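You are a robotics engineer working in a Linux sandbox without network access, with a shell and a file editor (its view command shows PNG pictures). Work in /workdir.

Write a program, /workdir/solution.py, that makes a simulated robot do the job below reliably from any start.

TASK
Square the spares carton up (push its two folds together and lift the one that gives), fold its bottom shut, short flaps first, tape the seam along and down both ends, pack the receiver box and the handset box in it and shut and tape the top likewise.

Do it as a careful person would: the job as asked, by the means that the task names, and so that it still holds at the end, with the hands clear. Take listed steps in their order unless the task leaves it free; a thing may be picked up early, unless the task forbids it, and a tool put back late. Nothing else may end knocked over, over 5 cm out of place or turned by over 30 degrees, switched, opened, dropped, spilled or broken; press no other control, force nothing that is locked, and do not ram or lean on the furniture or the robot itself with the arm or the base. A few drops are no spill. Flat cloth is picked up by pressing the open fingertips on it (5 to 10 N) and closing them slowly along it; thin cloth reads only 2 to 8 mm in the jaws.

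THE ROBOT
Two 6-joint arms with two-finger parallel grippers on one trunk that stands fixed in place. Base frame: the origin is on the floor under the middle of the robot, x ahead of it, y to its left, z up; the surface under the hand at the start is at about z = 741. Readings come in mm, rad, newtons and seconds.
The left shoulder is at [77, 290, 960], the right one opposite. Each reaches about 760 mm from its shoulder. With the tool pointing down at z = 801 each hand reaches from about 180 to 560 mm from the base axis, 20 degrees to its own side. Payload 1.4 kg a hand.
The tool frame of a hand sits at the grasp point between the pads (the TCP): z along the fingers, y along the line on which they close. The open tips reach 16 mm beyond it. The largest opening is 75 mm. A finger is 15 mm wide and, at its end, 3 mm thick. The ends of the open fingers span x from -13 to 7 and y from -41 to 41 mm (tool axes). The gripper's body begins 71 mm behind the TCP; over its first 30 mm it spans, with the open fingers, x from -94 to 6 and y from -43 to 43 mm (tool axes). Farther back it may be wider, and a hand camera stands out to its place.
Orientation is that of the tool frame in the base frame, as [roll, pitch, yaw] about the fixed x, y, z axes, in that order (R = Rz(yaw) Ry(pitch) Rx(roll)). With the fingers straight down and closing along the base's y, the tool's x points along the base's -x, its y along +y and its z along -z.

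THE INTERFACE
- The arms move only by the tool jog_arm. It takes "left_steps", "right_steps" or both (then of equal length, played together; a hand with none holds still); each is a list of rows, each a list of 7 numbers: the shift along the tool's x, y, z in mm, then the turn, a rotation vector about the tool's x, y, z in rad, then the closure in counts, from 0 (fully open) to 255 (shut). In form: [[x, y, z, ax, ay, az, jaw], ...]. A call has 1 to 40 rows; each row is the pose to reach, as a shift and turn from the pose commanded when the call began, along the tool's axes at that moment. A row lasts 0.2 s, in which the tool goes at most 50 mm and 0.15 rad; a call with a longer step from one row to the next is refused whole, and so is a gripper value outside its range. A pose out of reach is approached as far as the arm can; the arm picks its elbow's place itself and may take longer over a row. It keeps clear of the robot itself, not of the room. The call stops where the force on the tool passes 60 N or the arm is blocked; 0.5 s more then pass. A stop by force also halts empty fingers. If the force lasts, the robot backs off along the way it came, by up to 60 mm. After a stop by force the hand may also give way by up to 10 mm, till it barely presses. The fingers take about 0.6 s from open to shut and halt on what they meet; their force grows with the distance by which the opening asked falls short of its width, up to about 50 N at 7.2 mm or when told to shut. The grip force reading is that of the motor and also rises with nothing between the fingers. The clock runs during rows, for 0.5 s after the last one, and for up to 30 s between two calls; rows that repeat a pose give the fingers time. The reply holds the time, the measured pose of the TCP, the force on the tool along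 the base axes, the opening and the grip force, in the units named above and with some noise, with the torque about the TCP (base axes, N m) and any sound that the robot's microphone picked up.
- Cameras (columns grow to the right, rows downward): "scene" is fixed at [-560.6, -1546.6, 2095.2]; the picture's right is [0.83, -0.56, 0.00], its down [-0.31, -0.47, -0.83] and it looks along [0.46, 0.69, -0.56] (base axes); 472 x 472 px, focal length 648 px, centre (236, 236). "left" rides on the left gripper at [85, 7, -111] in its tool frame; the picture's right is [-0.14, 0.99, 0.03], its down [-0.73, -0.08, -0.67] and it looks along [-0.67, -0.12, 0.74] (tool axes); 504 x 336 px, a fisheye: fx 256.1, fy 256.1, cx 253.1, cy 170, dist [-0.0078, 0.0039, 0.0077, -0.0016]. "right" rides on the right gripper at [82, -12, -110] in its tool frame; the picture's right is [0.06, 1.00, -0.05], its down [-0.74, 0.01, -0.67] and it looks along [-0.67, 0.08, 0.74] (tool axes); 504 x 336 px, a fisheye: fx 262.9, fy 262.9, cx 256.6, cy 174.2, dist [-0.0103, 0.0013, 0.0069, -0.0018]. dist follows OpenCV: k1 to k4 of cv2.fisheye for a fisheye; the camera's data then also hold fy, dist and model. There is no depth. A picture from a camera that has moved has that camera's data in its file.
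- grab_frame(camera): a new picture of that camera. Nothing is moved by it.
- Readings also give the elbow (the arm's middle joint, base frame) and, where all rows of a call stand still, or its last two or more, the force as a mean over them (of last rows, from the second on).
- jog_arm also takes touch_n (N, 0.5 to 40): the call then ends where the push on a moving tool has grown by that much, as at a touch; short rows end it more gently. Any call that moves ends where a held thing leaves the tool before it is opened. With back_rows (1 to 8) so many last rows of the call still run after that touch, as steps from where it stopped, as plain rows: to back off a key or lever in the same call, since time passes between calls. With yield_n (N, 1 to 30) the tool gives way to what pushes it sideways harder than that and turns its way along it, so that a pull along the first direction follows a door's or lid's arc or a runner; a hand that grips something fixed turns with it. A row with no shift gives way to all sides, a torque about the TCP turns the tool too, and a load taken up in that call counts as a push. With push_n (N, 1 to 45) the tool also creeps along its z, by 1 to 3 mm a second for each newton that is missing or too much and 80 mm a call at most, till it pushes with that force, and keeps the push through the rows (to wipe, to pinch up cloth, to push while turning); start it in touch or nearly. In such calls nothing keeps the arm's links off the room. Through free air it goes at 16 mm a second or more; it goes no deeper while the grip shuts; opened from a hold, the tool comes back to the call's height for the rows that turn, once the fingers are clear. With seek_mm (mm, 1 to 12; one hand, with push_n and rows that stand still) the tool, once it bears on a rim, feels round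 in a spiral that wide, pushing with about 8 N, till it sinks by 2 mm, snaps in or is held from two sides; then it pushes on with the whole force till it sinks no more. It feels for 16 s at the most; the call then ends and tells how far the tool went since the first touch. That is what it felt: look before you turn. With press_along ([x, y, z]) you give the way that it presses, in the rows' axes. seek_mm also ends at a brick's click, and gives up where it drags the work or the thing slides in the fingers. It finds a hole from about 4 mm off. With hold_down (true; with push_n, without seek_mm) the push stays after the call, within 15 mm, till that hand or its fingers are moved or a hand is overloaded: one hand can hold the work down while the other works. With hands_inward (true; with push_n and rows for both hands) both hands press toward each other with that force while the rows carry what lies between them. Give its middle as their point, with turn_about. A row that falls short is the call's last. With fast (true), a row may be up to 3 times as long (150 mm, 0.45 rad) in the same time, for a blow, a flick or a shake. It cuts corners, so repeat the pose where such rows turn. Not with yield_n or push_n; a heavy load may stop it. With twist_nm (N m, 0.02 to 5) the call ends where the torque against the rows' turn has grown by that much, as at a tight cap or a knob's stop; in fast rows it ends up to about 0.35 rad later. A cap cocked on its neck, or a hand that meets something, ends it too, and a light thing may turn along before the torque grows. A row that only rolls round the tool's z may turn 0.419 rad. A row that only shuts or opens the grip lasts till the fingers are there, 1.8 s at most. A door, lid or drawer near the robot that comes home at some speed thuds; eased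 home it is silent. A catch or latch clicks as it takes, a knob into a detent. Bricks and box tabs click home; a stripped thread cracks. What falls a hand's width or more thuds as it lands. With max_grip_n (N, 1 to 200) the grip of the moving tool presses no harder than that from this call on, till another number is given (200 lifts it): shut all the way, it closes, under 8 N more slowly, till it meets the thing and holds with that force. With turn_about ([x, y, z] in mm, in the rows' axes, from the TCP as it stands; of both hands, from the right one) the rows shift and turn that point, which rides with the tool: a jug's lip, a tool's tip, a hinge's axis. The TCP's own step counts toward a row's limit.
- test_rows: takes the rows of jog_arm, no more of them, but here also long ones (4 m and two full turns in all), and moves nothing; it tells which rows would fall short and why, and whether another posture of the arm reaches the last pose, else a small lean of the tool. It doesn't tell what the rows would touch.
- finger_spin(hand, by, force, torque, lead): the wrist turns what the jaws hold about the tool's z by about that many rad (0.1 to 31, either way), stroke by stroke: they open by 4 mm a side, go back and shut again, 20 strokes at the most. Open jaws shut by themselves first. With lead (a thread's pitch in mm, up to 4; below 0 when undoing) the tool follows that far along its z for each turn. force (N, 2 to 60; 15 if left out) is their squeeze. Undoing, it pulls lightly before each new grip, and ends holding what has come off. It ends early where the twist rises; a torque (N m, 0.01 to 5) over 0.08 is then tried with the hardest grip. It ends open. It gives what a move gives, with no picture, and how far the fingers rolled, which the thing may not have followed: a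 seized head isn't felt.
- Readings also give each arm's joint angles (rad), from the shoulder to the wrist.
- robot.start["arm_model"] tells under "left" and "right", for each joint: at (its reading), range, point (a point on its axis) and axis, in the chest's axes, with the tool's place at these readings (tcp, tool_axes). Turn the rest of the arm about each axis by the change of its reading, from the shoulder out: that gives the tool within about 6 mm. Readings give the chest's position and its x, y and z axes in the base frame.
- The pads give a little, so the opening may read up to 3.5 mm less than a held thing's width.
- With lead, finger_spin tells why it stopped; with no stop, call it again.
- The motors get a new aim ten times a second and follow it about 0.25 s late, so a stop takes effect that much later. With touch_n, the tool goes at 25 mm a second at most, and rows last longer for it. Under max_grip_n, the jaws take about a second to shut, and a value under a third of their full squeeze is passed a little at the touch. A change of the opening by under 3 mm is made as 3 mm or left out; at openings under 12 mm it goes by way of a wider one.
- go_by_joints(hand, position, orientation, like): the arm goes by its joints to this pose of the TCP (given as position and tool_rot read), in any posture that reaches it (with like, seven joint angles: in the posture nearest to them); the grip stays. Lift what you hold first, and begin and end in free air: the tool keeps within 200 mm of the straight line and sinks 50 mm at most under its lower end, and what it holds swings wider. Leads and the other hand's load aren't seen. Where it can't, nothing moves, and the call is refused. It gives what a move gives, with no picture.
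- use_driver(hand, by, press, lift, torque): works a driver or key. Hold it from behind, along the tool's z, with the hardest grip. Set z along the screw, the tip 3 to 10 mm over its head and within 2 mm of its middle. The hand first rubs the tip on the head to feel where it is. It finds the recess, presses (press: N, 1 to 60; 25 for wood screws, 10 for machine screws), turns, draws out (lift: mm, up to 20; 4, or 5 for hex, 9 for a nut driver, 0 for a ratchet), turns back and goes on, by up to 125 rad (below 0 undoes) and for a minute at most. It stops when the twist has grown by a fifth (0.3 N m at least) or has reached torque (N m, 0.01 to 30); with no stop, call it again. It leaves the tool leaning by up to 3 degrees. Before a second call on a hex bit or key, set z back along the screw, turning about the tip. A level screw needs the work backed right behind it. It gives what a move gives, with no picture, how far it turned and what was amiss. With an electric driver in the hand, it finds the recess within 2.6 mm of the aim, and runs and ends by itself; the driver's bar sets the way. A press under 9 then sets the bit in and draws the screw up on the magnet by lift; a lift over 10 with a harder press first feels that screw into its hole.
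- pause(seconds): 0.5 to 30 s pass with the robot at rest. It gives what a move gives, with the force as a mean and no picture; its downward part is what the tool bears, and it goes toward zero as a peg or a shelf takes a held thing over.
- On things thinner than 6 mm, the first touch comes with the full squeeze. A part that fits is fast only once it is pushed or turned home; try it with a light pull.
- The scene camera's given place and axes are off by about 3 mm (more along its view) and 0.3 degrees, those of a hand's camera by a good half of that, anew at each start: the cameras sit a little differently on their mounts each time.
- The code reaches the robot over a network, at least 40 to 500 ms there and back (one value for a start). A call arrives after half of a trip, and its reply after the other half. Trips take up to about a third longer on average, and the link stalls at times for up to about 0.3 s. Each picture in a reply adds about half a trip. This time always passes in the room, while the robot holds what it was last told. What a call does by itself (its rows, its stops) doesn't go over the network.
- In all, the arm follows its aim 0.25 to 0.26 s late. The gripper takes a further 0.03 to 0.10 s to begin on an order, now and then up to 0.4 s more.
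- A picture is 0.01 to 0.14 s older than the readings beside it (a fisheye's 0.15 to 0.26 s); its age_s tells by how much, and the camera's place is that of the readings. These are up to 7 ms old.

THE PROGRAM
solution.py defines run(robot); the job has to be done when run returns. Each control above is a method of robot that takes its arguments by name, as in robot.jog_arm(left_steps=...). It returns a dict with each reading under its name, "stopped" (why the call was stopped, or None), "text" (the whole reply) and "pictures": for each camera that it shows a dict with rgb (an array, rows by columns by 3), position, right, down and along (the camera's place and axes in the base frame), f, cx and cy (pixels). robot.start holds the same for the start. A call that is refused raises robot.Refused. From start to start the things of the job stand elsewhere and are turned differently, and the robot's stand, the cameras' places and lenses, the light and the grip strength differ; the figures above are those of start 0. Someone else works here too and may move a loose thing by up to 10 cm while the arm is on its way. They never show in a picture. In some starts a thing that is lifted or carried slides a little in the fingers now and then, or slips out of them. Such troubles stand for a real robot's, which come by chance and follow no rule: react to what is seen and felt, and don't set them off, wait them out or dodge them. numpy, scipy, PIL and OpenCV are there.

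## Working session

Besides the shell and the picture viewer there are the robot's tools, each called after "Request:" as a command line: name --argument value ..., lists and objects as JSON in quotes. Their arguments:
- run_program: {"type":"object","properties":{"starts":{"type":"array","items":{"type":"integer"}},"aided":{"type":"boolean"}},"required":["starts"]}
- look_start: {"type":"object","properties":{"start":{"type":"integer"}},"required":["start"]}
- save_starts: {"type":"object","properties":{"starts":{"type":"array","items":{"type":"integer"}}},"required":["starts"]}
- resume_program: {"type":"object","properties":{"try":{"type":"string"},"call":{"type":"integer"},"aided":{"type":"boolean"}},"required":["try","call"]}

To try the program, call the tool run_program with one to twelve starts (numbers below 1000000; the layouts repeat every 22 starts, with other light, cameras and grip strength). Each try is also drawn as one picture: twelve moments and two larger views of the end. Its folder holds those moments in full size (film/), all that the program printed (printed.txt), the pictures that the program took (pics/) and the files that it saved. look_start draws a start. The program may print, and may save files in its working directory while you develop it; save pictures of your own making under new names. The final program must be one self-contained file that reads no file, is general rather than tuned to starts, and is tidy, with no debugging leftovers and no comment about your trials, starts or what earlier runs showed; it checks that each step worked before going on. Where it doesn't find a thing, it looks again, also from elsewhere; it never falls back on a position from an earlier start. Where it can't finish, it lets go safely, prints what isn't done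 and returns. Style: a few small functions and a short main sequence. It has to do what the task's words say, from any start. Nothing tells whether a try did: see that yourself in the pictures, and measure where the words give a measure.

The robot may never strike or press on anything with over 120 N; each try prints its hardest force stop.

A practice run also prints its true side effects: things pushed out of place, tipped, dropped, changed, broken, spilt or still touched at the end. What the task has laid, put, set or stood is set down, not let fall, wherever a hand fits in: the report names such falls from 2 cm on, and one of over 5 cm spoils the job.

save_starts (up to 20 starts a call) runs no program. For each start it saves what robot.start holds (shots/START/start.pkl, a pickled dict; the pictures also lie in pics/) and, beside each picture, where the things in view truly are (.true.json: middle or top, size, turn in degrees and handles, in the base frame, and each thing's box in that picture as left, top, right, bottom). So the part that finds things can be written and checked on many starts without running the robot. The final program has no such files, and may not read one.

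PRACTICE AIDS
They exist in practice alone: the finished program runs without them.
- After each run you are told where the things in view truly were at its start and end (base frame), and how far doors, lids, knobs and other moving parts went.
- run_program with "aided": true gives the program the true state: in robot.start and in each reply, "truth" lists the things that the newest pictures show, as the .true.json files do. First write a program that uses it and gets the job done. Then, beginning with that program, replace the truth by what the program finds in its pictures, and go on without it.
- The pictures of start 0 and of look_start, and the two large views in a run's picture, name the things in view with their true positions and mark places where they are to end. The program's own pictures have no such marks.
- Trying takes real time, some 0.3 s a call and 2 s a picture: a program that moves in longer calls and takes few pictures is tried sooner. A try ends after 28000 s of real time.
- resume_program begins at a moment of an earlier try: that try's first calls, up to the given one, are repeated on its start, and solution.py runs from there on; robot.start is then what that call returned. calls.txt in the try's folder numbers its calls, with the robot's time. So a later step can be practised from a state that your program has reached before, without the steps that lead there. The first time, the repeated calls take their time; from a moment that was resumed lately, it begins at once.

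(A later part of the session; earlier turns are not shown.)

Request:
run_program --starts '[154,155,156,157,158,159,160,161,162,163]' --aided false

```text
start 154: the program ran to its end; ended at 1384 s after 441 calls; force stops 0; side effects: none; picture: runs/114_start154/film.png
truly, at the start (base frame, mm): spares carton middle [463.0, -87.0, 743.0], turned -50.0 degrees; receiver box middle [378.0, 126.0, 759.0], turned 130.0 degrees; spares carton inside top [429.0, -115.0, 814.0], turned -50.0 degrees; handset box middle [335.0, 259.0, 756.0], turned -109.0 degrees; spares carton left bottom flap middle [381.0, -117.0, 749.0], turned to 0.0 degrees (shut 90.0, open 0.0); spares carton front bottom flap middle [397.0, -142.0, 743.0], turned to 0.0 degrees (shut 90.0, open 0.0); spares carton left wall middle [444.0, -64.0, 749.0], turned to 2.0 degrees (shut 90.0, open 0.0); spares carton left top flap middle [507.0, -11.0, 749.0], turned to 0.0 degrees (shut 90.0, open 0.0); spares carton back bottom flap middle [487.0, -250.0, 751.0], turned to 0.0 degrees (shut 90.0, open 0.0); spares carton front top flap middle [530.0, -32.0, 743.0], turned to 0.0 degrees (shut 90.0, open 0.0); spares carton back wall middle [553.0, -194.0, 751.0], turned to 178.0 degrees (shut 90.0, open 0.0); spares carton back top flap middle [619.0, -139.0, 751.0], turned to 0.0 degrees (shut 90.0, open 0.0)
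truly, at the end (base frame, mm): spares carton middle [512.0, -38.0, 793.0], turned -38.0 degrees; blue tape gun middle [471.0, -513.0, 770.0], turned 58.0 degrees
truly, parts that move: spares carton left bottom flap turns from 90 (shut) to 0 (open) degrees: 0 at the start, 0 to 152 on the way, 89.7 at the end; spares carton front bottom flap turns from 90 (shut) to 0 (open) degrees: 0 at the start, -1 to 90.5 on the way, 90 at the end; spares carton left wall turns from 90 (shut) to 0 (open) degrees: 2 at the start, 2 to 135 on the way, 91.5 at the end; spares carton left top flap turns from 90 (shut) to 0 (open) degrees: 0 at the start, -72.1 to 150 on the way, 90.8 at the end; spares carton back bottom flap turns from 90 (shut) to 0 (open) degrees: 0 at the start, 0 to 90.4 on the way, 90 at the end; spares carton front top flap turns from 90 (shut) to 0 (open) degrees: 0 at the start, -8.5 to 90.3 on the way, 90.3 at the end; spares carton back wall turns from 90 (shut) to 0 (open) degrees: 178 at the start, 45 to 178 on the way, 88.5 at the end; spares carton back top flap turns from 90 (shut) to 0 (open) degrees: 0 at the start, -12.4 to 90.4 on the way, 90.3 at the end
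The carton is packed and taped.

start 155: the program ran to its end; ended at 1205 s after 445 calls; force stops 0; side effects: none; picture: runs/114_start155/film.png
truly, at the start (base frame, mm): spares carton middle [530.0, -70.0, 750.0], turned -137.0 degrees; receiver box middle [657.0, 108.0, 766.0], turned 4.0 degrees; spares carton inside top [499.0, -37.0, 822.0], turned -137.0 degrees; handset box middle [475.0, 170.0, 763.0], turned 89.0 degrees; spares carton back bottom flap middle [369.0, -102.0, 759.0], turned to 0.0 degrees (shut 90.0, open 0.0); spares carton right bottom flap middle [349.0, -125.0, 753.0], turned to -0.0 degrees (shut 90.0, open 0.0); spares carton back wall middle [427.0, -165.0, 759.0], turned to 178.0 degrees (shut 90.0, open 0.0); spares carton front bottom flap middle [471.0, -7.0, 750.0], turned to 0.0 degrees (shut 90.0, open 0.0); spares carton back top flap middle [486.0, -228.0, 759.0], turned to 0.0 degrees (shut 90.0, open 0.0); spares carton left bottom flap middle [496.0, 11.0, 757.0], turned to 0.0 degrees (shut 90.0, open 0.0); spares carton left wall middle [552.0, -49.0, 757.0], turned to 2.0 degrees (shut 90.0, open 0.0); spares carton front top flap middle [589.0, -133.0, 750.0], turned to 0.0 degrees (shut 90.0, open 0.0); spares carton left top flap middle [608.0, -110.0, 757.0], turned to 0.0 degrees (shut 90.0, open 0.0)
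truly, at the end (base frame, mm): spares carton middle [504.0, -36.0, 801.0], turned -38.0 degrees; blue tape gun middle [628.0, -452.0, 777.0], turned -26.0 degrees; spares carton right wall middle [542.0, -157.0, 801.0], turned to 87.4 degrees (shut 90.0, open 0.0); spares carton right top flap middle [513.0, -136.0, 848.0], turned to 90.2 degrees (shut 90.0, open 0.0); spares carton back wall middle [420.0, -152.0, 801.0], turned to 92.6 degrees (shut 90.0, open 0.0); spares carton back top flap middle [442.0, -124.0, 851.0], turned to 90.3 degrees (shut 90.0, open 0.0); spares carton front top flap middle [482.0, -64.0, 851.0], turned to 90.4 degrees (shut 90.0, open 0.0); spares carton left top flap middle [410.0, -52.0, 847.0], turned to 90.8 degrees (shut 90.0, open 0.0); spares carton left wall middle [381.0, -31.0, 801.0], turned to 87.4 degrees (shut 90.0, open 0.0)
truly, parts that move: spares carton back bottom flap turns from 90 (shut) to 0 (open) degrees: 0 at the start, 0 to 90.4 on the way, 90 at the end; spares carton right bottom flap turns from 90 (shut) to 0 (open) degrees: -0 at the start, -0 to 152.3 on the way, 89.7 at the end; spares carton back wall turns from 90 (shut) to 0 (open) degrees: 178 at the start, 45 to 178 on the way, 92.6 at the end; spares carton front bottom flap turns from 90 (shut) to 0 (open) degrees: 0 at the start, -0.8 to 90.4 on the way, 90 at the end; spares carton back top flap turns from 90 (shut) to 0 (open) degrees: 0 at the start, -12.2 to 90.4 on the way, 90.3 at the end; spares carton left bottom flap turns from 90 (shut) to 0 (open) degrees: 0 at the start, 0 to 146.7 on the way, 89.7 at the end; spares carton left wall turns from 90 (shut) to 0 (open) degrees: 2 at the start, 2 to 135 on the way, 87.4 at the end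; spares carton front top flap turns from 90 (shut) to 0 (open) degrees: 0 at the start, -10.1 to 90.4 on the way, 90.4 at the end
The carton is packed and taped.

start 156: the program ran to its end; ended at 1630 s after 669 calls; force stops 0; side effects: none; picture: runs/114_start156/film.png
truly, at the start (base frame, mm): receiver box middle [329.0, 79.0, 753.0], turned 125.0 degrees; spares carton inside top [493.0, -65.0, 808.0], turned 179.0 degrees; handset box middle [567.0, 162.0, 750.0], turned -49.0 degrees; blue tape gun middle [491.0, -517.0, 764.0], turned 31.0 degrees; spares carton back top flap middle [352.0, -194.0, 745.0], turned to 0.0 degrees (shut 90.0, open 0.0); spares carton right top flap middle [322.0, -190.0, 739.0], turned to -0.0 degrees (shut 90.0, open 0.0); spares carton front top flap middle [492.0, -196.0, 737.0], turned to 0.0 degrees (shut 90.0, open 0.0)
truly, at the end (base frame, mm): spares carton middle [504.0, -28.0, 787.0], turned -37.0 degrees; blue tape gun middle [510.0, -530.0, 764.0], turned 34.0 degrees
truly, parts that move: spares carton back top flap turns from 90 (shut) to 0 (open) degrees: 0 at the start, -10.5 to 90.4 on the way, 90.3 at the end; spares carton right top flap turns from 90 (shut) to 0 (open) degrees: -0 at the start, -73.5 to 141 on the way, 90 at the end; spares carton front top flap turns from 90 (shut) to 0 (open) degrees: 0 at the start, -8.8 to 90.3 on the way, 90.3 at the end; spares carton back wall turns from 90 (shut) to 0 (open) degrees: 178 at the start, 45 to 178 on the way, 92.2 at the end; spares carton left top flap turns from 90 (shut) to 0 (open) degrees: 0 at the start, -74.3 to 147.6 on the way, 90.1 at the end; spares carton left wall turns from 90 (shut) to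 0 (open) degrees: 2 at the start, 2 to 135 on the way, 87.8 at the end; spares carton right bottom flap turns from 90 (shut) to 0 (open) degrees: -0 at the start, -0 to 165.8 on the way, 89.7 at the end; spares carton back bottom flap turns from 90 (shut) to 0 (open) degrees: 0 at the start, 0 to 90.5 on the way, 90 at the end
Trouble: the handset box is not where it was.
Trouble: the tape gun has slipped in the fingers.
Trouble: the tape gun sits badly in the fingers.
The carton is packed and taped.

start 157: the program ran to its end; ended at 1239 s after 458 calls; force stops 0; side effects: none; picture: runs/114_start157/film.png
truly, at the start (base frame, mm): spares carton middle [496.0, -247.0, 746.0], turned -101.0 degrees; receiver box middle [484.0, -4.0, 762.0], turned -72.0 degrees; spares carton inside top [452.0, -239.0, 818.0], turned -101.0 degrees; handset box middle [613.0, 4.0, 759.0], turned 144.0 degrees; spares carton back bottom flap middle [385.0, -368.0, 755.0], turned to 0.0 degrees (shut 90.0, open 0.0); spares carton right bottom flap middle [383.0, -399.0, 748.0], turned to -0.0 degrees (shut 90.0, open 0.0); spares carton back wall middle [470.0, -384.0, 755.0], turned to 178.0 degrees (shut 90.0, open 0.0); spares carton front bottom flap middle [411.0, -231.0, 746.0], turned to 0.0 degrees (shut 90.0, open 0.0); spares carton left bottom flap middle [421.0, -202.0, 752.0], turned to 0.0 degrees (shut 90.0, open 0.0); spares carton left wall middle [502.0, -217.0, 752.0], turned to 2.0 degrees (shut 90.0, open 0.0); spares carton back top flap middle [555.0, -401.0, 755.0], turned to 0.0 degrees (shut 90.0, open 0.0); spares carton front top flap middle [581.0, -263.0, 746.0], turned to 0.0 degrees (shut 90.0, open 0.0); spares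 carton left top flap middle [583.0, -233.0, 752.0], turned to 0.0 degrees (shut 90.0, open 0.0)
truly, at the end (base frame, mm): spares carton middle [509.0, -37.0, 797.0], turned -35.0 degrees; blue tape gun middle [592.0, -669.0, 773.0], turned -15.0 degrees
truly, parts that move: spares carton back bottom flap turns from 90 (shut) to 0 (open) degrees: 0 at the start, -0.1 to 90.4 on the way, 90 at the end; spares carton right bottom flap turns from 90 (shut) to 0 (open) degrees: -0 at the start, -0 to 151.9 on the way, 89.7 at the end; spares carton back wall turns from 90 (shut) to 0 (open) degrees: 178 at the start, 45 to 178 on the way, 92.7 at the end; spares carton front bottom flap turns from 90 (shut) to 0 (open) degrees: 0 at the start, -1.1 to 90.5 on the way, 90 at the end; spares carton left bottom flap turns from 90 (shut) to 0 (open) degrees: 0 at the start, 0 to 161.5 on the way, 89.7 at the end; spares carton left wall turns from 90 (shut) to 0 (open) degrees: 2 at the start, 2 to 135 on the way, 87.3 at the end; spares carton back top flap turns from 90 (shut) to 0 (open) degrees: 0 at the start, -13 to 90.4 on the way, 90.3 at the end; spares carton front top flap turns from 90 (shut) to 0 (open) degrees: 0 at the start, -11.4 to 90.4 on the way, 90.4 at the end
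The carton is packed and taped.

start 158: the program ran to its end; ended at 1176 s after 440 calls; force stops 0; side effects: none; picture: runs/114_start158/film.png
truly, at the start (base frame, mm): spares carton middle [360.0, -103.0, 738.0], turned -82.0 degrees; receiver box middle [351.0, 235.0, 753.0], turned -173.0 degrees; spares carton inside top [316.0, -109.0, 809.0], turned -82.0 degrees; handset box middle [502.0, 103.0, 750.0], turned 174.0 degrees; spares carton left bottom flap middle [274.0, -85.0, 744.0], turned to 0.0 degrees (shut 90.0, open 0.0); spares carton left wall middle [356.0, -73.0, 744.0], turned to 2.0 degrees (shut 90.0, open 0.0); spares carton front bottom flap middle [275.0, -115.0, 738.0], turned to 0.0 degrees (shut 90.0, open 0.0); spares carton back bottom flap middle [295.0, -254.0, 747.0], turned to 0.0 degrees (shut 90.0, open 0.0); spares carton back wall middle [381.0, -241.0, 747.0], turned to 178.0 degrees (shut 90.0, open 0.0); spares carton left top flap middle [437.0, -61.0, 744.0], turned to 0.0 degrees (shut 90.0, open 0.0); spares carton front top flap middle [445.0, -90.0, 738.0], turned to 0.0 degrees (shut 90.0, open 0.0); spares carton right bottom flap middle [304.0, -283.0, 740.0], turned to -0.0 degrees (shut 90.0, open 0.0); spares carton right wall middle [385.0, -271.0, 740.0], turned to 2.0 degrees (shut 90.0, open 0.0); spares carton back top flap middle [466.0, -228.0, 747.0], turned to 0.0 degrees (shut 90.0, open 0.0); spares carton right top flap middle [467.0, -259.0, 740.0], turned to -0.0 degrees (shut 90.0, open 0.0)
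truly, at the end (base frame, mm): spares carton middle [511.0, -35.0, 788.0], turned -37.0 degrees; blue tape gun middle [540.0, -497.0, 765.0], turned 19.0 degrees; spares carton back wall middle [429.0, -153.0, 788.0], turned to 92.5 degrees (shut 90.0, open 0.0); spares carton right wall middle [551.0, -155.0, 788.0], turned to 87.5 degrees (shut 90.0, open 0.0); spares carton right top flap middle [522.0, -135.0, 835.0], turned to 90.1 degrees (shut 90.0, open 0.0); spares carton back top flap middle [451.0, -125.0, 839.0], turned to 90.3 degrees (shut 90.0, open 0.0); spares carton back bottom flap middle [451.0, -125.0, 738.0], turned to 90.0 degrees (shut 90.0, open 0.0)
truly, parts that move: spares carton left bottom flap turns from 90 (shut) to 0 (open) degrees: 0 at the start, 0 to 152.1 on the way, 89.7 at the end; spares carton left wall turns from 90 (shut) to 0 (open) degrees: 2 at the start, 2 to 135 on the way, 87.5 at the end; spares carton front bottom flap turns from 90 (shut) to 0 (open) degrees: 0 at the start, -0.7 to 90.4 on the way, 90 at the end; spares carton back bottom flap turns from 90 (shut) to 0 (open) degrees: 0 at the start, 0 to 90.4 on the way, 90 at the end; spares carton back wall turns from 90 (shut) to 0 (open) degrees: 178 at the start, 45 to 178 on the way, 92.5 at the end; spares carton left top flap turns from 90 (shut) to 0 (open) degrees: 0 at the start, -70 to 149.7 on the way, 90.4 at the end; spares carton front top flap turns from 90 (shut) to 0 (open) degrees: 0 at the start, -9.5 to 90.3 on the way, 90.3 at the end; spares carton right bottom flap turns from 90 (shut) to 0 (open) degrees: -0 at the start, -0 to 146.8 on the way, 89.7 at the end
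The carton is packed and taped.

start 159: the program ran to its end; ended at 1324 s after 525 calls; force stops 0; side effects: none; picture: runs/114_start159/film.png
truly, at the start (base frame, mm): spares carton middle [544.0, -252.0, 740.0], turned -98.0 degrees; receiver box middle [484.0, -12.0, 757.0], turned 19.0 degrees; spares carton inside top [500.0, -245.0, 811.0], turned -98.0 degrees; handset box middle [663.0, 89.0, 754.0], turned -134.0 degrees; spares carton front bottom flap middle [459.0, -240.0, 740.0], turned to 0.0 degrees (shut 90.0, open 0.0); spares carton back bottom flap middle [439.0, -378.0, 749.0], turned to 0.0 degrees (shut 90.0, open 0.0); spares carton left bottom flap middle [467.0, -210.0, 746.0], turned to 0.0 degrees (shut 90.0, open 0.0); spares carton right bottom flap middle [439.0, -408.0, 742.0], turned to -0.0 degrees (shut 90.0, open 0.0); spares carton back wall middle [524.0, -390.0, 749.0], turned to 178.0 degrees (shut 90.0, open 0.0); spares carton left wall middle [548.0, -222.0, 746.0], turned to 2.0 degrees (shut 90.0, open 0.0); spares carton right wall middle [520.0, -420.0, 742.0], turned to 2.0 degrees (shut 90.0, open 0.0); spares carton left top flap middle [630.0, -234.0, 746.0], turned to 0.0 degrees (shut 90.0, open 0.0); spares carton front top flap middle [630.0, -264.0, 740.0], turned to 0.0 degrees (shut 90.0, open 0.0); spares carton back top flap middle [610.0, -402.0, 749.0], turned to 0.0 degrees (shut 90.0, open 0.0); spares carton right top flap middle [602.0, -432.0, 742.0], turned to -0.0 degrees (shut 90.0, open 0.0)
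truly, at the end (base frame, mm): spares carton middle [503.0, -34.0, 790.0], turned -36.0 degrees; blue tape gun middle [635.0, -659.0, 767.0], turned -18.0 degrees
truly, parts that move: spares carton front bottom flap turns from 90 (shut) to 0 (open) degrees: 0 at the start, -0.8 to 90.4 on the way, 90 at the end; spares carton back bottom flap turns from 90 (shut) to 0 (open) degrees: 0 at the start, 0 to 90.4 on the way, 90 at the end; spares carton left bottom flap turns from 90 (shut) to 0 (open) degrees: 0 at the start, 0 to 153.2 on the way, 89.7 at the end; spares carton right bottom flap turns from 90 (shut) to 0 (open) degrees: -0 at the start, -0 to 150.1 on the way, 89.7 at the end; spares carton back wall turns from 90 (shut) to 0 (open) degrees: 178 at the start, 45 to 178 on the way, 91.1 at the end; spares carton left wall turns from 90 (shut) to 0 (open) degrees: 2 at the start, 2 to 135 on the way, 88.9 at the end; spares carton right wall turns from 90 (shut) to 0 (open) degrees: 2 at the start, 2 to 135 on the way, 88.9 at the end; spares carton left top flap turns from 90 (shut) to 0 (open) degrees: 0 at the start, -75.6 to 155.8 on the way, 94.2 at the end
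Trouble: a move was stopped.
The carton is packed and taped.

start 160: the program ran to its end; ended at 1604 s after 641 calls; force stops 0; side effects: none; picture: runs/114_start160/film.png
truly, at the start (base frame, mm): spares carton middle [563.0, -290.0, 735.0], turned -103.0 degrees; receiver box middle [612.0, -33.0, 751.0], turned 74.0 degrees; spares carton inside top [519.0, -280.0, 807.0], turned -103.0 degrees; handset box middle [619.0, 138.0, 748.0], turned 0.0 degrees; spares carton right bottom flap middle [445.0, -437.0, 737.0], turned to -0.0 degrees (shut 90.0, open 0.0); spares carton back bottom flap middle [448.0, -407.0, 744.0], turned to 0.0 degrees (shut 90.0, open 0.0); spares carton back wall middle [532.0, -426.0, 744.0], turned to 178.0 degrees (shut 90.0, open 0.0); blue tape gun middle [639.0, -666.0, 762.0], turned 77.0 degrees; spares carton back top flap middle [616.0, -445.0, 744.0], turned to 0.0 degrees (shut 90.0, open 0.0); spares carton front bottom flap middle [479.0, -270.0, 735.0], turned to 0.0 degrees (shut 90.0, open 0.0)
truly, at the end (base frame, mm): spares carton middle [515.0, -43.0, 786.0], turned -34.0 degrees; blue tape gun middle [648.0, -665.0, 762.0], turned 72.0 degrees
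truly, parts that move: spares carton right bottom flap turns from 90 (shut) to 0 (open) degrees: -0 at the start, -0 to 154.5 on the way, 89.7 at the end; spares carton back bottom flap turns from 90 (shut) to 0 (open) degrees: 0 at the start, 0 to 90.5 on the way, 90 at the end; spares carton back wall turns from 90 (shut) to 0 (open) degrees: 178 at the start, 45 to 178 on the way, 89.5 at the end; spares carton back top flap turns from 90 (shut) to 0 (open) degrees: 0 at the start, -12.6 to 90.5 on the way, 90.4 at the end; spares carton front bottom flap turns from 90 (shut) to 0 (open) degrees: 0 at the start, -1.1 to 90.6 on the way, 90 at the end; spares carton left bottom flap turns from 90 (shut) to 0 (open) degrees: 0 at the start, 0 to 153.3 on the way, 89.7 at the end; spares carton left wall turns from 90 (shut) to 0 (open) degrees: 2 at the start, 2 to 135 on the way, 90.5 at the end; spares carton front top flap turns from 90 (shut) to 0 (open) degrees: 0 at the start, -10 to 90.5 on the way, 90.4 at the end
Trouble: the tape gun has slipped in the fingers.
Trouble: the tape gun has slipped in the fingers.
The carton is packed and taped.

start 161: the program ran to its end; ended at 1393 s after 517 calls; force stops 0; side effects: none; picture: runs/114_start161/film.png
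truly, at the start (base frame, mm): spares carton middle [390.0, -77.0, 741.0], turned -94.0 degrees; receiver box middle [427.0, 192.0, 757.0], turned -82.0 degrees; spares carton inside top [346.0, -74.0, 813.0], turned -94.0 degrees; handset box middle [577.0, 160.0, 754.0], turned -27.0 degrees; spares carton back wall middle [380.0, -216.0, 750.0], turned to 178.0 degrees (shut 90.0, open 0.0); spares carton back bottom flap middle [294.0, -210.0, 750.0], turned to 0.0 degrees (shut 90.0, open 0.0); spares carton front bottom flap middle [304.0, -71.0, 741.0], turned to 0.0 degrees (shut 90.0, open 0.0); spares carton left wall middle [392.0, -47.0, 747.0], turned to 2.0 degrees (shut 90.0, open 0.0); spares carton back top flap middle [466.0, -222.0, 750.0], turned to 0.0 degrees (shut 90.0, open 0.0); spares carton left bottom flap middle [310.0, -41.0, 747.0], turned to 0.0 degrees (shut 90.0, open 0.0); spares carton front top flap middle [476.0, -83.0, 741.0], turned to 0.0 degrees (shut 90.0, open 0.0); spares carton left top flap middle [475.0, -53.0, 747.0], turned to 0.0 degrees (shut 90.0, open 0.0)
truly, at the end (base frame, mm): spares carton middle [512.0, -36.0, 792.0], turned -35.0 degrees; blue tape gun middle [590.0, -576.0, 768.0], turned 43.0 degrees; spares carton back wall middle [429.0, -154.0, 792.0], turned to 90.0 degrees (shut 90.0, open 0.0)
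truly, parts that move: spares carton back wall turns from 90 (shut) to 0 (open) degrees: 178 at the start, 45 to 178 on the way, 90 at the end; spares carton back bottom flap turns from 90 (shut) to 0 (open) degrees: 0 at the start, 0 to 90.3 on the way, 90 at the end; spares carton front bottom flap turns from 90 (shut) to 0 (open) degrees: 0 at the start, -0.9 to 90.4 on the way, 90 at the end; spares carton left wall turns from 90 (shut) to 0 (open) degrees: 2 at the start, 2 to 135 on the way, 90 at the end; spares carton back top flap turns from 90 (shut) to 0 (open) degrees: 0 at the start, -11.3 to 90.5 on the way, 90.4 at the end; spares carton left bottom flap turns from 90 (shut) to 0 (open) degrees: 0 at the start, 0 to 147.1 on the way, 89.7 at the end; spares carton front top flap turns from 90 (shut) to 0 (open) degrees: 0 at the start, -8.9 to 90.4 on the way, 90.4 at the end; spares carton left top flap turns from 90 (shut) to 0 (open) degrees: 0 at the start, -73.2 to 148.7 on the way, 91.4 at the end
Trouble: a move was stopped.
The carton is packed and taped.

start 162: the program ran to its end; ended at 1297 s after 452 calls; force stops 0; side effects: none; picture: runs/114_start162/film.png
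truly, at the start (base frame, mm): spares carton middle [463.0, -204.0, 738.0], turned -98.0 degrees; receiver box middle [382.0, 45.0, 755.0], turned 90.0 degrees; spares carton inside top [419.0, -197.0, 809.0], turned -98.0 degrees; handset box middle [602.0, -14.0, 752.0], turned -68.0 degrees; spares carton front bottom flap middle [377.0, -191.0, 738.0], turned to 0.0 degrees (shut 90.0, open 0.0); spares carton left bottom flap middle [386.0, -162.0, 744.0], turned to 0.0 degrees (shut 90.0, open 0.0); spares carton back bottom flap middle [357.0, -330.0, 746.0], turned to 0.0 degrees (shut 90.0, open 0.0); spares carton left wall middle [467.0, -174.0, 744.0], turned to 2.0 degrees (shut 90.0, open 0.0); spares carton right bottom flap middle [356.0, -360.0, 740.0], turned to -0.0 degrees (shut 90.0, open 0.0); spares carton back wall middle [442.0, -342.0, 746.0], turned to 178.0 degrees (shut 90.0, open 0.0); spares carton left top flap middle [549.0, -186.0, 744.0], turned to 0.0 degrees (shut 90.0, open 0.0); spares carton front top flap middle [548.0, -217.0, 738.0], turned to 0.0 degrees (shut 90.0, open 0.0); spares carton back top flap middle [528.0, -355.0, 746.0], turned to 0.0 degrees (shut 90.0, open 0.0)
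truly, at the end (base frame, mm): spares carton middle [510.0, -35.0, 788.0], turned -37.0 degrees; blue tape gun middle [568.0, -589.0, 765.0], turned 41.0 degrees
truly, parts that move: spares carton front bottom flap turns from 90 (shut) to 0 (open) degrees: 0 at the start, -0.3 to 90.4 on the way, 90 at the end; spares carton left bottom flap turns from 90 (shut) to 0 (open) degrees: 0 at the start, 0 to 149.1 on the way, 89.7 at the end; spares carton back bottom flap turns from 90 (shut) to 0 (open) degrees: 0 at the start, 0 to 90.4 on the way, 90 at the end; spares carton left wall turns from 90 (shut) to 0 (open) degrees: 2 at the start, 2 to 135 on the way, 88.5 at the end; spares carton right bottom flap turns from 90 (shut) to 0 (open) degrees: -0 at the start, -0 to 152.9 on the way, 89.7 at the end; spares carton back wall turns from 90 (shut) to 0 (open) degrees: 178 at the start, 45 to 178 on the way, 91.5 at the end; spares carton left top flap turns from 90 (shut) to 0 (open) degrees: 0 at the start, -75.2 to 152.7 on the way, 92.4 at the end; spares carton front top flap turns from 90 (shut) to 0 (open) degrees: 0 at the start, -9.3 to 90.4 on the way, 90.4 at the end
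The carton is packed and taped.

start 163: the program ran to its end; ended at 1339 s after 441 calls; force stops 0; side effects: none; picture: runs/114_start163/film.png
truly, at the start (base frame, mm): spares carton middle [450.0, -85.0, 744.0], turned -69.0 degrees; receiver box middle [386.0, 134.0, 759.0], turned -41.0 degrees; spares carton inside top [408.0, -101.0, 816.0], turned -69.0 degrees; handset box middle [598.0, 100.0, 756.0], turned 53.0 degrees; spares carton left bottom flap middle [362.0, -87.0, 750.0], turned to 0.0 degrees (shut 90.0, open 0.0); spares carton front bottom flap middle [369.0, -116.0, 744.0], turned to 0.0 degrees (shut 90.0, open 0.0); spares carton left wall middle [439.0, -57.0, 750.0], turned to 2.0 degrees (shut 90.0, open 0.0); spares carton back bottom flap middle [420.0, -247.0, 753.0], turned to 0.0 degrees (shut 90.0, open 0.0); spares carton back wall middle [501.0, -215.0, 753.0], turned to 178.0 degrees (shut 90.0, open 0.0); spares carton left top flap middle [515.0, -27.0, 750.0], turned to 0.0 degrees (shut 90.0, open 0.0); spares carton front top flap middle [530.0, -53.0, 744.0], turned to 0.0 degrees (shut 90.0, open 0.0); spares carton back top flap middle [581.0, -184.0, 753.0], turned to 0.0 degrees (shut 90.0, open 0.0)
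truly, at the end (base frame, mm): spares carton middle [514.0, -41.0, 795.0], turned -37.0 degrees; spares carton inside top [471.0, -98.0, 750.0], turned -37.0 degrees; blue tape gun middle [592.0, -473.0, 771.0], turned -17.0 degrees; spares carton right wall middle [550.0, -158.0, 795.0], turned to 91.9 degrees (shut 90.0, open 0.0); spares carton back wall middle [424.0, -153.0, 795.0], turned to 88.1 degrees (shut 90.0, open 0.0); spares carton right top flap middle [523.0, -136.0, 841.0], turned to 90.4 degrees (shut 90.0, open 0.0); spares carton back top flap middle [445.0, -124.0, 845.0], turned to 90.4 degrees (shut 90.0, open 0.0); spares carton front top flap middle [493.0, -70.0, 845.0], turned to 90.4 degrees (shut 90.0, open 0.0); spares carton left top flap middle [415.0, -58.0, 840.0], turned to 91.5 degrees (shut 90.0, open 0.0); spares carton left wall middle [388.0, -36.0, 795.0], turned to 91.9 degrees (shut 90.0, open 0.0)
truly, parts that move: spares carton left bottom flap turns from 90 (shut) to 0 (open) degrees: 0 at the start, 0 to 152.1 on the way, 89.7 at the end; spares carton front bottom flap turns from 90 (shut) to 0 (open) degrees: 0 at the start, -0.2 to 90.5 on the way, 90 at the end; spares carton left wall turns from 90 (shut) to 0 (open) degrees: 2 at the start, 2 to 135 on the way, 91.9 at the end; spares carton back bottom flap turns from 90 (shut) to 0 (open) degrees: 0 at the start, 0 to 90.4 on the way, 90 at the end; spares carton back wall turns from 90 (shut) to 0 (open) degrees: 178 at the start, 45 to 178 on the way, 88.1 at the end; spares carton left top flap turns from 90 (shut) to 0 (open) degrees: 0 at the start, -73.4 to 151.5 on the way, 91.5 at the end; spares carton front top flap turns from 90 (shut) to 0 (open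) degrees: 0 at the start, -9.1 to 90.4 on the way, 90.4 at the end; spares carton back top flap turns from 90 (shut) to 0 (open) degrees: 0 at the start, -12.8 to 90.4 on the way, 90.4 at the end
The carton is packed and taped.
```

```bash
cd /workdir; ls runs/114_start159 runs/114_start159/film; ls runs/114_start159/pics | tail -12; for s in 159 161; do grep -n -i "stop\|short\|block\|left the\|slip\|thud" runs/114_start$s/calls.txt | cut -c1-400 | head; done; sed -n 1,5p runs/114_start159/calls.txt | cut -c1-300
```

```text
runs/114_start159:
calls.txt
film
film.png
pics
printed.txt
solution.py

runs/114_start159/film:
00_0s.png
01_48s.png
02_104s.png
03_155s.png
04_223s.png
05_320s.png
06_403s.png
07_572s.png
08_799s.png
09_1046s.png
10_1170s.png
11_1324s.png
562_left.json
562_left.png
563_right.json
563_right.png
564_left.json
564_left.png
565_right.json
565_right.png
569_right.json
569_right.png
578_right.json
578_right.png
1 0.8 s go_by_joints
2 1.5 s go_by_joints
3 4.0 s jog_arm
4 4.0 s grab_frame
5 4.1 s grab_frame
```

View /workdir/runs/114_start159/film.png

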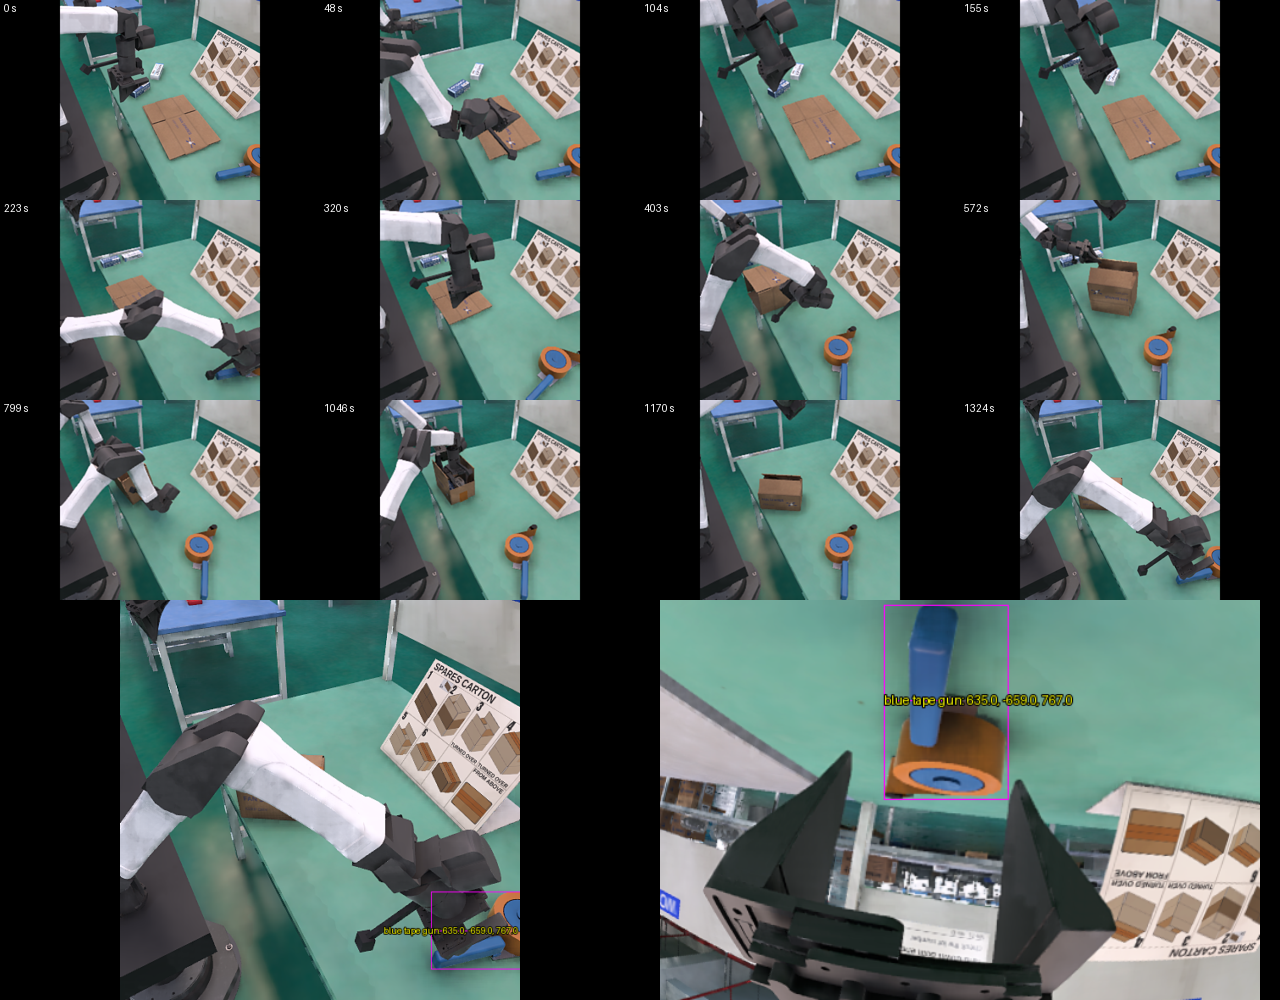

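```bash
cd /workdir && for s in 159 161; do grep -n "go_by_joints" runs/114_start$s/calls.txt | tr '\n' ';'; echo; done; tail -60 runs/114_start158/calls.txt | tr '\n' ';'; echo; ls runs/114_start158/pics | grep png | tr '\n' ' '; cat dev/m_inspect.py; cat dev/t32.py
```

```text
1:1 0.8 s go_by_joints;2:2 1.5 s go_by_joints;102:102 228.2 s go_by_joints;103:103 228.9 s go_by_joints;
1:1 0.8 s go_by_joints;2:2 1.7 s go_by_joints;76:76 168.1 s go_by_joints;77:77 169.0 s go_by_joints;
381 1010.9 s jog_arm;382 1013.1 s jog_arm;383 1020.6 s jog_arm;384 1020.7 s grab_frame;385 1020.9 s grab_frame;386 1026.8 s jog_arm;387 1026.9 s grab_frame;388 1027.0 s grab_frame;389 1033.4 s jog_arm;390 1033.5 s grab_frame;391 1035.3 s jog_arm;392 1037.7 s jog_arm;393 1039.9 s jog_arm;394 1040.0 s grab_frame;395 1042.7 s jog_arm;396 1042.8 s grab_frame;397 1044.4 s jog_arm;398 1050.5 s jog_arm;399 1055.7 s jog_arm;400 1061.5 s jog_arm;401 1061.7 s grab_frame;402 1063.5 s jog_arm;403 1066.3 s jog_arm;404 1067.9 s jog_arm;405 1070.8 s jog_arm;406 1075.1 s jog_arm;407 1077.3 s jog_arm;408 1086.0 s jog_arm;409 1087.0 s jog_arm;410 1094.9 s jog_arm;411 1098.9 s jog_arm;412 1101.1 s jog_arm;413 1102.5 s jog_arm;414 1105.3 s jog_arm;415 1107.2 s jog_arm;416 1111.6 s jog_arm;417 1115.7 s jog_arm;418 1121.9 s jog_arm;419 1125.0 s jog_arm;420 1131.0 s jog_arm;421 1132.7 s jog_arm;422 1134.1 s jog_arm;423 1137.6 s jog_arm;424 1143.3 s jog_arm;425 1143.4 s grab_frame;426 1143.5 s grab_frame;427 1148.7 s grab_frame;428 1148.9 s grab_frame;429 1153.0 s jog_arm;430 1159.5 s jog_arm;431 1159.6 s grab_frame;432 1161.3 s jog_arm;433 1163.7 s jog_arm;434 1165.9 s jog_arm;435 1167.4 s jog_arm;436 1169.6 s jog_arm;437 1171.2 s jog_arm;438 1172.6 s jog_arm;439 1176.1 s jog_arm;440 1176.2 s grab_frame;
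000_left.png 000_right.png 000_scene.png 005_left.png 006_right.png 008_left.png 009_right.png 012_left.png 013_right.png 016_left.png 017_right.png 020_left.png 021_right.png 023_left.png 024_right.png 027_left.png 028_right.png 030_left.png 031_right.png 034_left.png 035_right.png 037_left.png 038_right.png 041_left.png 042_right.png 045_left.png 046_right.png 048_left.png 049_right.png 052_left.png 053_right.png 055_left.png 056_right.png 059_left.png 060_right.png 064_left.png 076_left.png 079_left.png 091_left.png 093_left.png 094_right.png 100_left.png 101_right.png 105_right.png 115_right.png 118_left.png 119_right.png 121_left.png 122_right.png 124_left.png 125_right.png 147_left.png 148_right.png 151_left.png 152_right.png 162_left.png 163_right.png 165_left.png 166_right.png 189_left.png 190_right.png 206_left.png 207_right.png 223_left.png 224_right.png 226_left.png 227_right.png 230_right.png 234_right.png 236_left.png 242_right.png 268_left.png 269_right.png 270_left.png 271_right.png 273_left.png 274_right.png 279_left.png 280_right.png 282_left.png 283_right.png 293_left.png 294_right.png 296_left.png 297_right.png 307_left.png 308_right.png 310_left.png 311_right.png 313_left.png 314_right.png 320_left.png 321_right.png 323_left.png 324_right.png 325_left.png 326_right.png 328_left.png 334_right.png 343_left.png 344_right.png 345_left.png 346_right.png 348_left.png 349_right.png 350_left.png 351_right.png 353_left.png 359_right.png 368_left.png 369_right.png 370_left.png 371_right.png 373_left.png 374_right.png 380_left.png 381_right.png 401_left.png 402_right.png 417_left.png 418_right.png 433_left.png 434_right.png 436_left.png 437_right.png 439_right.png 444_right.png 446_left.png 451_right.png 476_left.png 477_right.png 478_left.png 479_right.png 483_right.png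 492_right.png def inspect(rig):
    c=rig.carton; I=[]
    for h,j in zip(rig.hands,([-29,29,58,-61,-40,-37],[-3,67,-42,43,65,-97])):
        a=Aim(*forward(h.shoulder,j),0); hi=Aim(*forward(h.shoulder,np.subtract(j,[0,25,0,0,0,0])),0)
        rig.swing({h:posture(h,WATCH[0])}); rig.swing({h:hi}); rig.swing({h:a},rest=5); v=View(h)
        P=np.array([[c.at(-103*h.sign,y/2,z/2) for y in range(-120,120)] for z in range(230,-20,-1)])
        I.append(v.sample(v.rgb,P))
    cv2.imwrite('walls.png',np.hstack(I)[...,::-1])
def main(rig): job(rig); inspect(rig)
SHOW+=['receiver box','handset box','blue tape gun']
from lib import *
I=[]
for f in sorted(glob.glob(f'/workdir/runs/{sys.argv[1]}_*/walls.png')):
    im=cv2.imread(f)[...,::-1].copy(); cv2.putText(im,f.split('/')[-2][4:],(3,14),0,0.5,(255,255,0),1)
    for z in range(0,110,10): cv2.line(im,(232,230-2*z),(248,230-2*z),(255,255,255))
    I.append(im)
sheet(I,3)
```

```bash
cd /workdir && cat > dev/t62.py <<'E'
import glob,sys,cv2,numpy as np,re
rows=[]
for d in sorted(glob.glob(f'/workdir/runs/{sys.argv[1]}_*')):
    fs=sorted(glob.glob(d+'/pics/*.png')); n=[int(f.split('/')[-1][:3]) for f in fs]
    groups=[[0]]
    for i in range(1,len(n)):
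        if n[i]-n[i-1]<=1: groups[-1].append(i)
        else: groups.append([i])
    four=[g for g in groups[1:] if len(g)>=4]
    pick=[fs[four[0][-2]],fs[four[-2][-2]],fs[four[-1][-2]]]
    ims=[]
    for f in pick:
        im=cv2.imread(f)[0:230,90:400].copy(); cv2.putText(im,d[-3:]+' '+f.split('/')[-1][:3],(3,14),0,0.5,(0,255,255),1); ims.append(im)
    rows.append(np.hstack(ims))
h=(len(rows)+1)//2
while len(rows)<2*h: rows.append(0*rows[0])
cv2.imwrite('/workdir/v/ends.png',np.hstack([np.vstack(rows[:h]),np.vstack(rows[h:])]))
E
python3 dev/t62.py 114; sed -n 88,106p runs/114_start159/calls.txt | tr '\n' ';'; echo; ls runs/114_start159/pics | grep png | sed -n 36,52p | tr '\n' ' '; echo; sed -n 62,80p runs/114_start161/calls.txt | tr '\n' ';'; echo;  ls runs/114_start161/pics | grep png | sed -n 36,50p | tr '\n' ' '
```

```text
88 189.7 s jog_arm;89 198.5 s jog_arm;90 200.1 s jog_arm;91 206.2 s jog_arm;92 206.2 s grab_frame;93 206.3 s grab_frame;94 210.7 s jog_arm;95 216.7 s jog_arm;96 216.7 s grab_frame;97 218.4 s jog_arm;98 220.8 s jog_arm;99 223.0 s jog_arm;100 224.4 s jog_arm;101 227.4 s jog_arm;102 228.2 s go_by_joints;103 228.9 s go_by_joints;104 230.1 s jog_arm;105 231.3 s jog_arm;106 232.4 s jog_arm;
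063_left.png 074_left.png 078_right.png 087_right.png 091_left.png 102_left.png 105_left.png 106_right.png 112_left.png 113_right.png 117_right.png 132_left.png 133_right.png 135_left.png 136_right.png 139_left.png 140_right.png 
62 140.3 s grab_frame;63 142.5 s jog_arm;64 146.0 s jog_arm;65 146.2 s grab_frame;66 148.2 s jog_arm;67 150.8 s jog_arm;68 152.9 s jog_arm;69 155.5 s jog_arm;70 155.7 s grab_frame;71 158.2 s jog_arm;72 160.7 s jog_arm;73 164.4 s jog_arm;74 166.0 s jog_arm;75 167.2 s jog_arm;76 168.1 s go_by_joints;77 169.0 s go_by_joints;78 170.4 s jog_arm;79 173.1 s jog_arm;80 174.4 s jog_arm;
066_left.png 078_left.png 082_left.png 088_left.png 104_left.png 105_right.png 107_left.png 108_right.png 110_left.png 111_right.png 114_left.png 115_right.png 117_left.png 118_right.png 121_left.png 
```

View /workdir/v/ends.png

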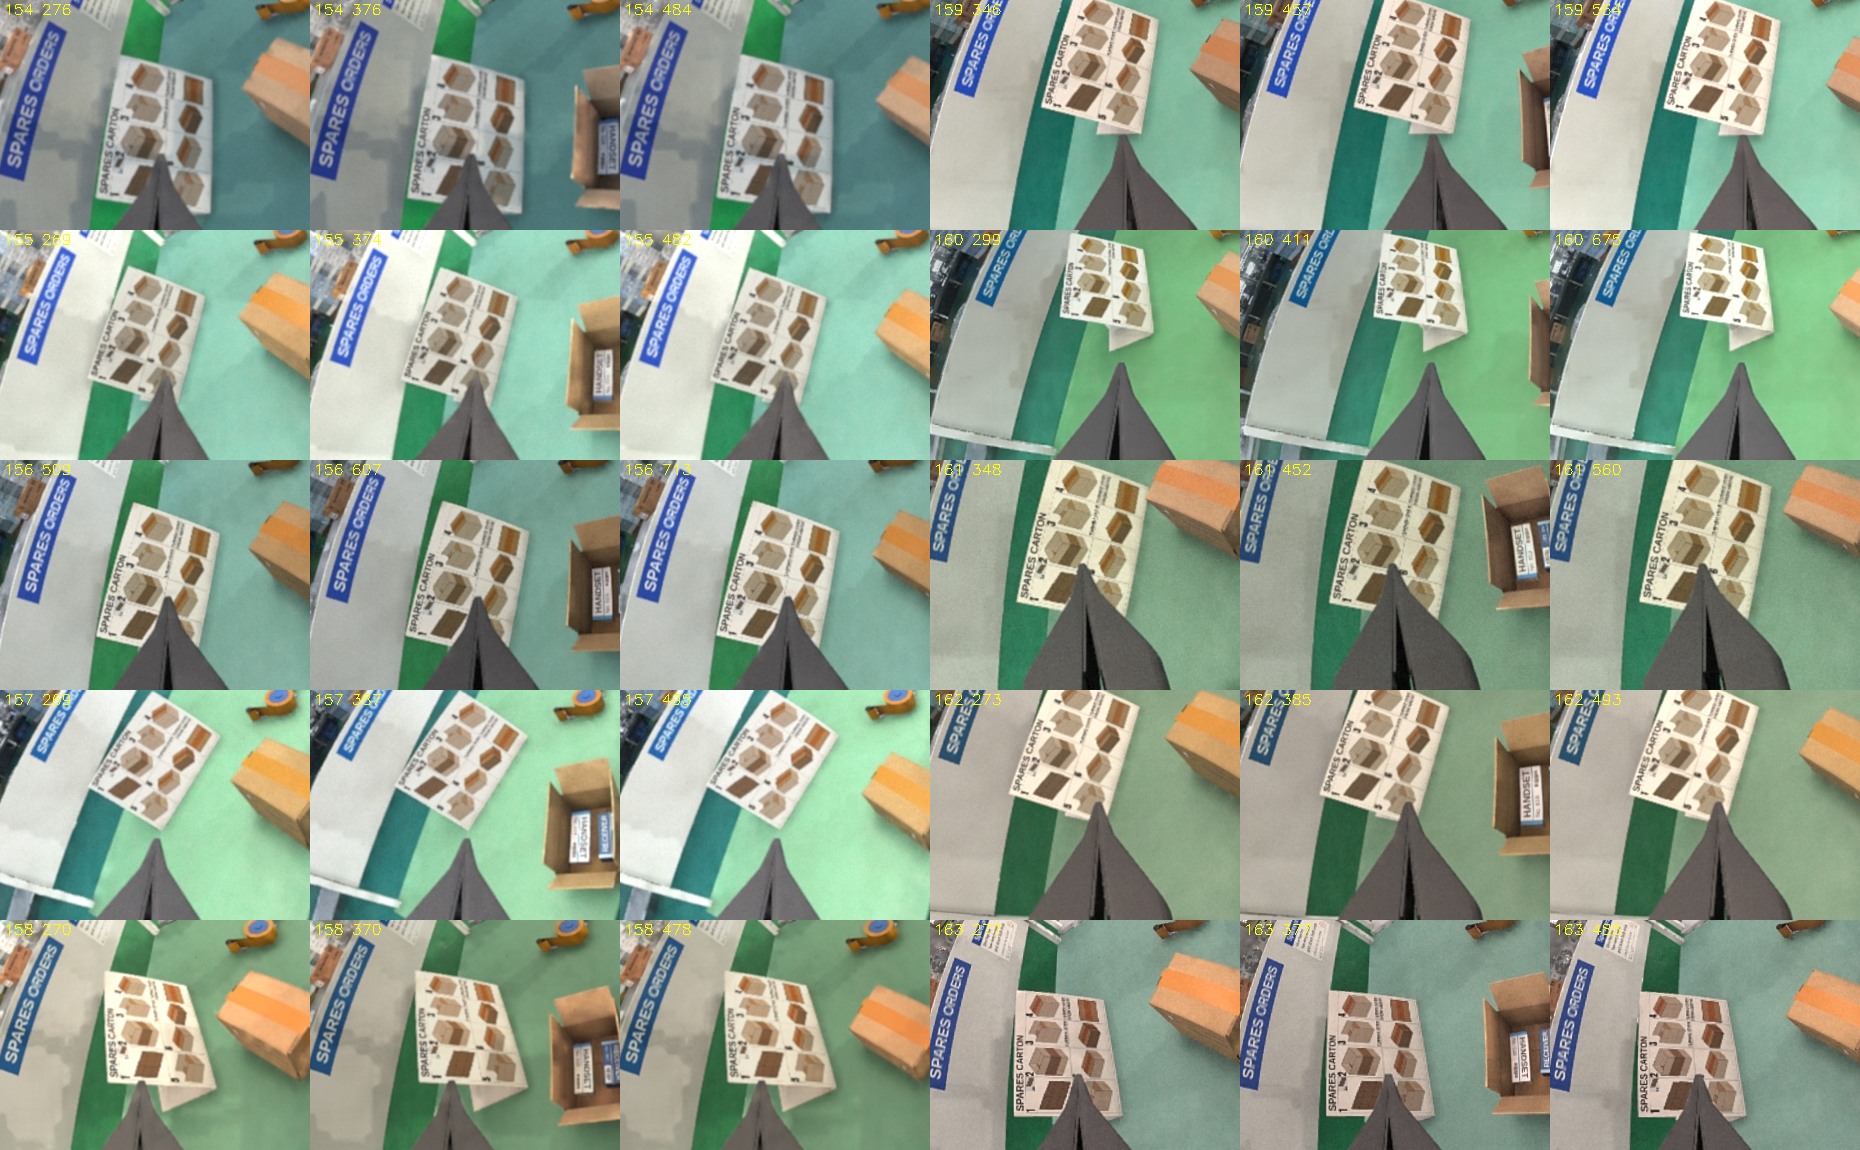

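```bash
cd /workdir && sed -i 's/\[0:230,90:400\]/[0:220,284:504]/' dev/t62.py && python3 dev/t62.py 114
```

```text
(no output)
```

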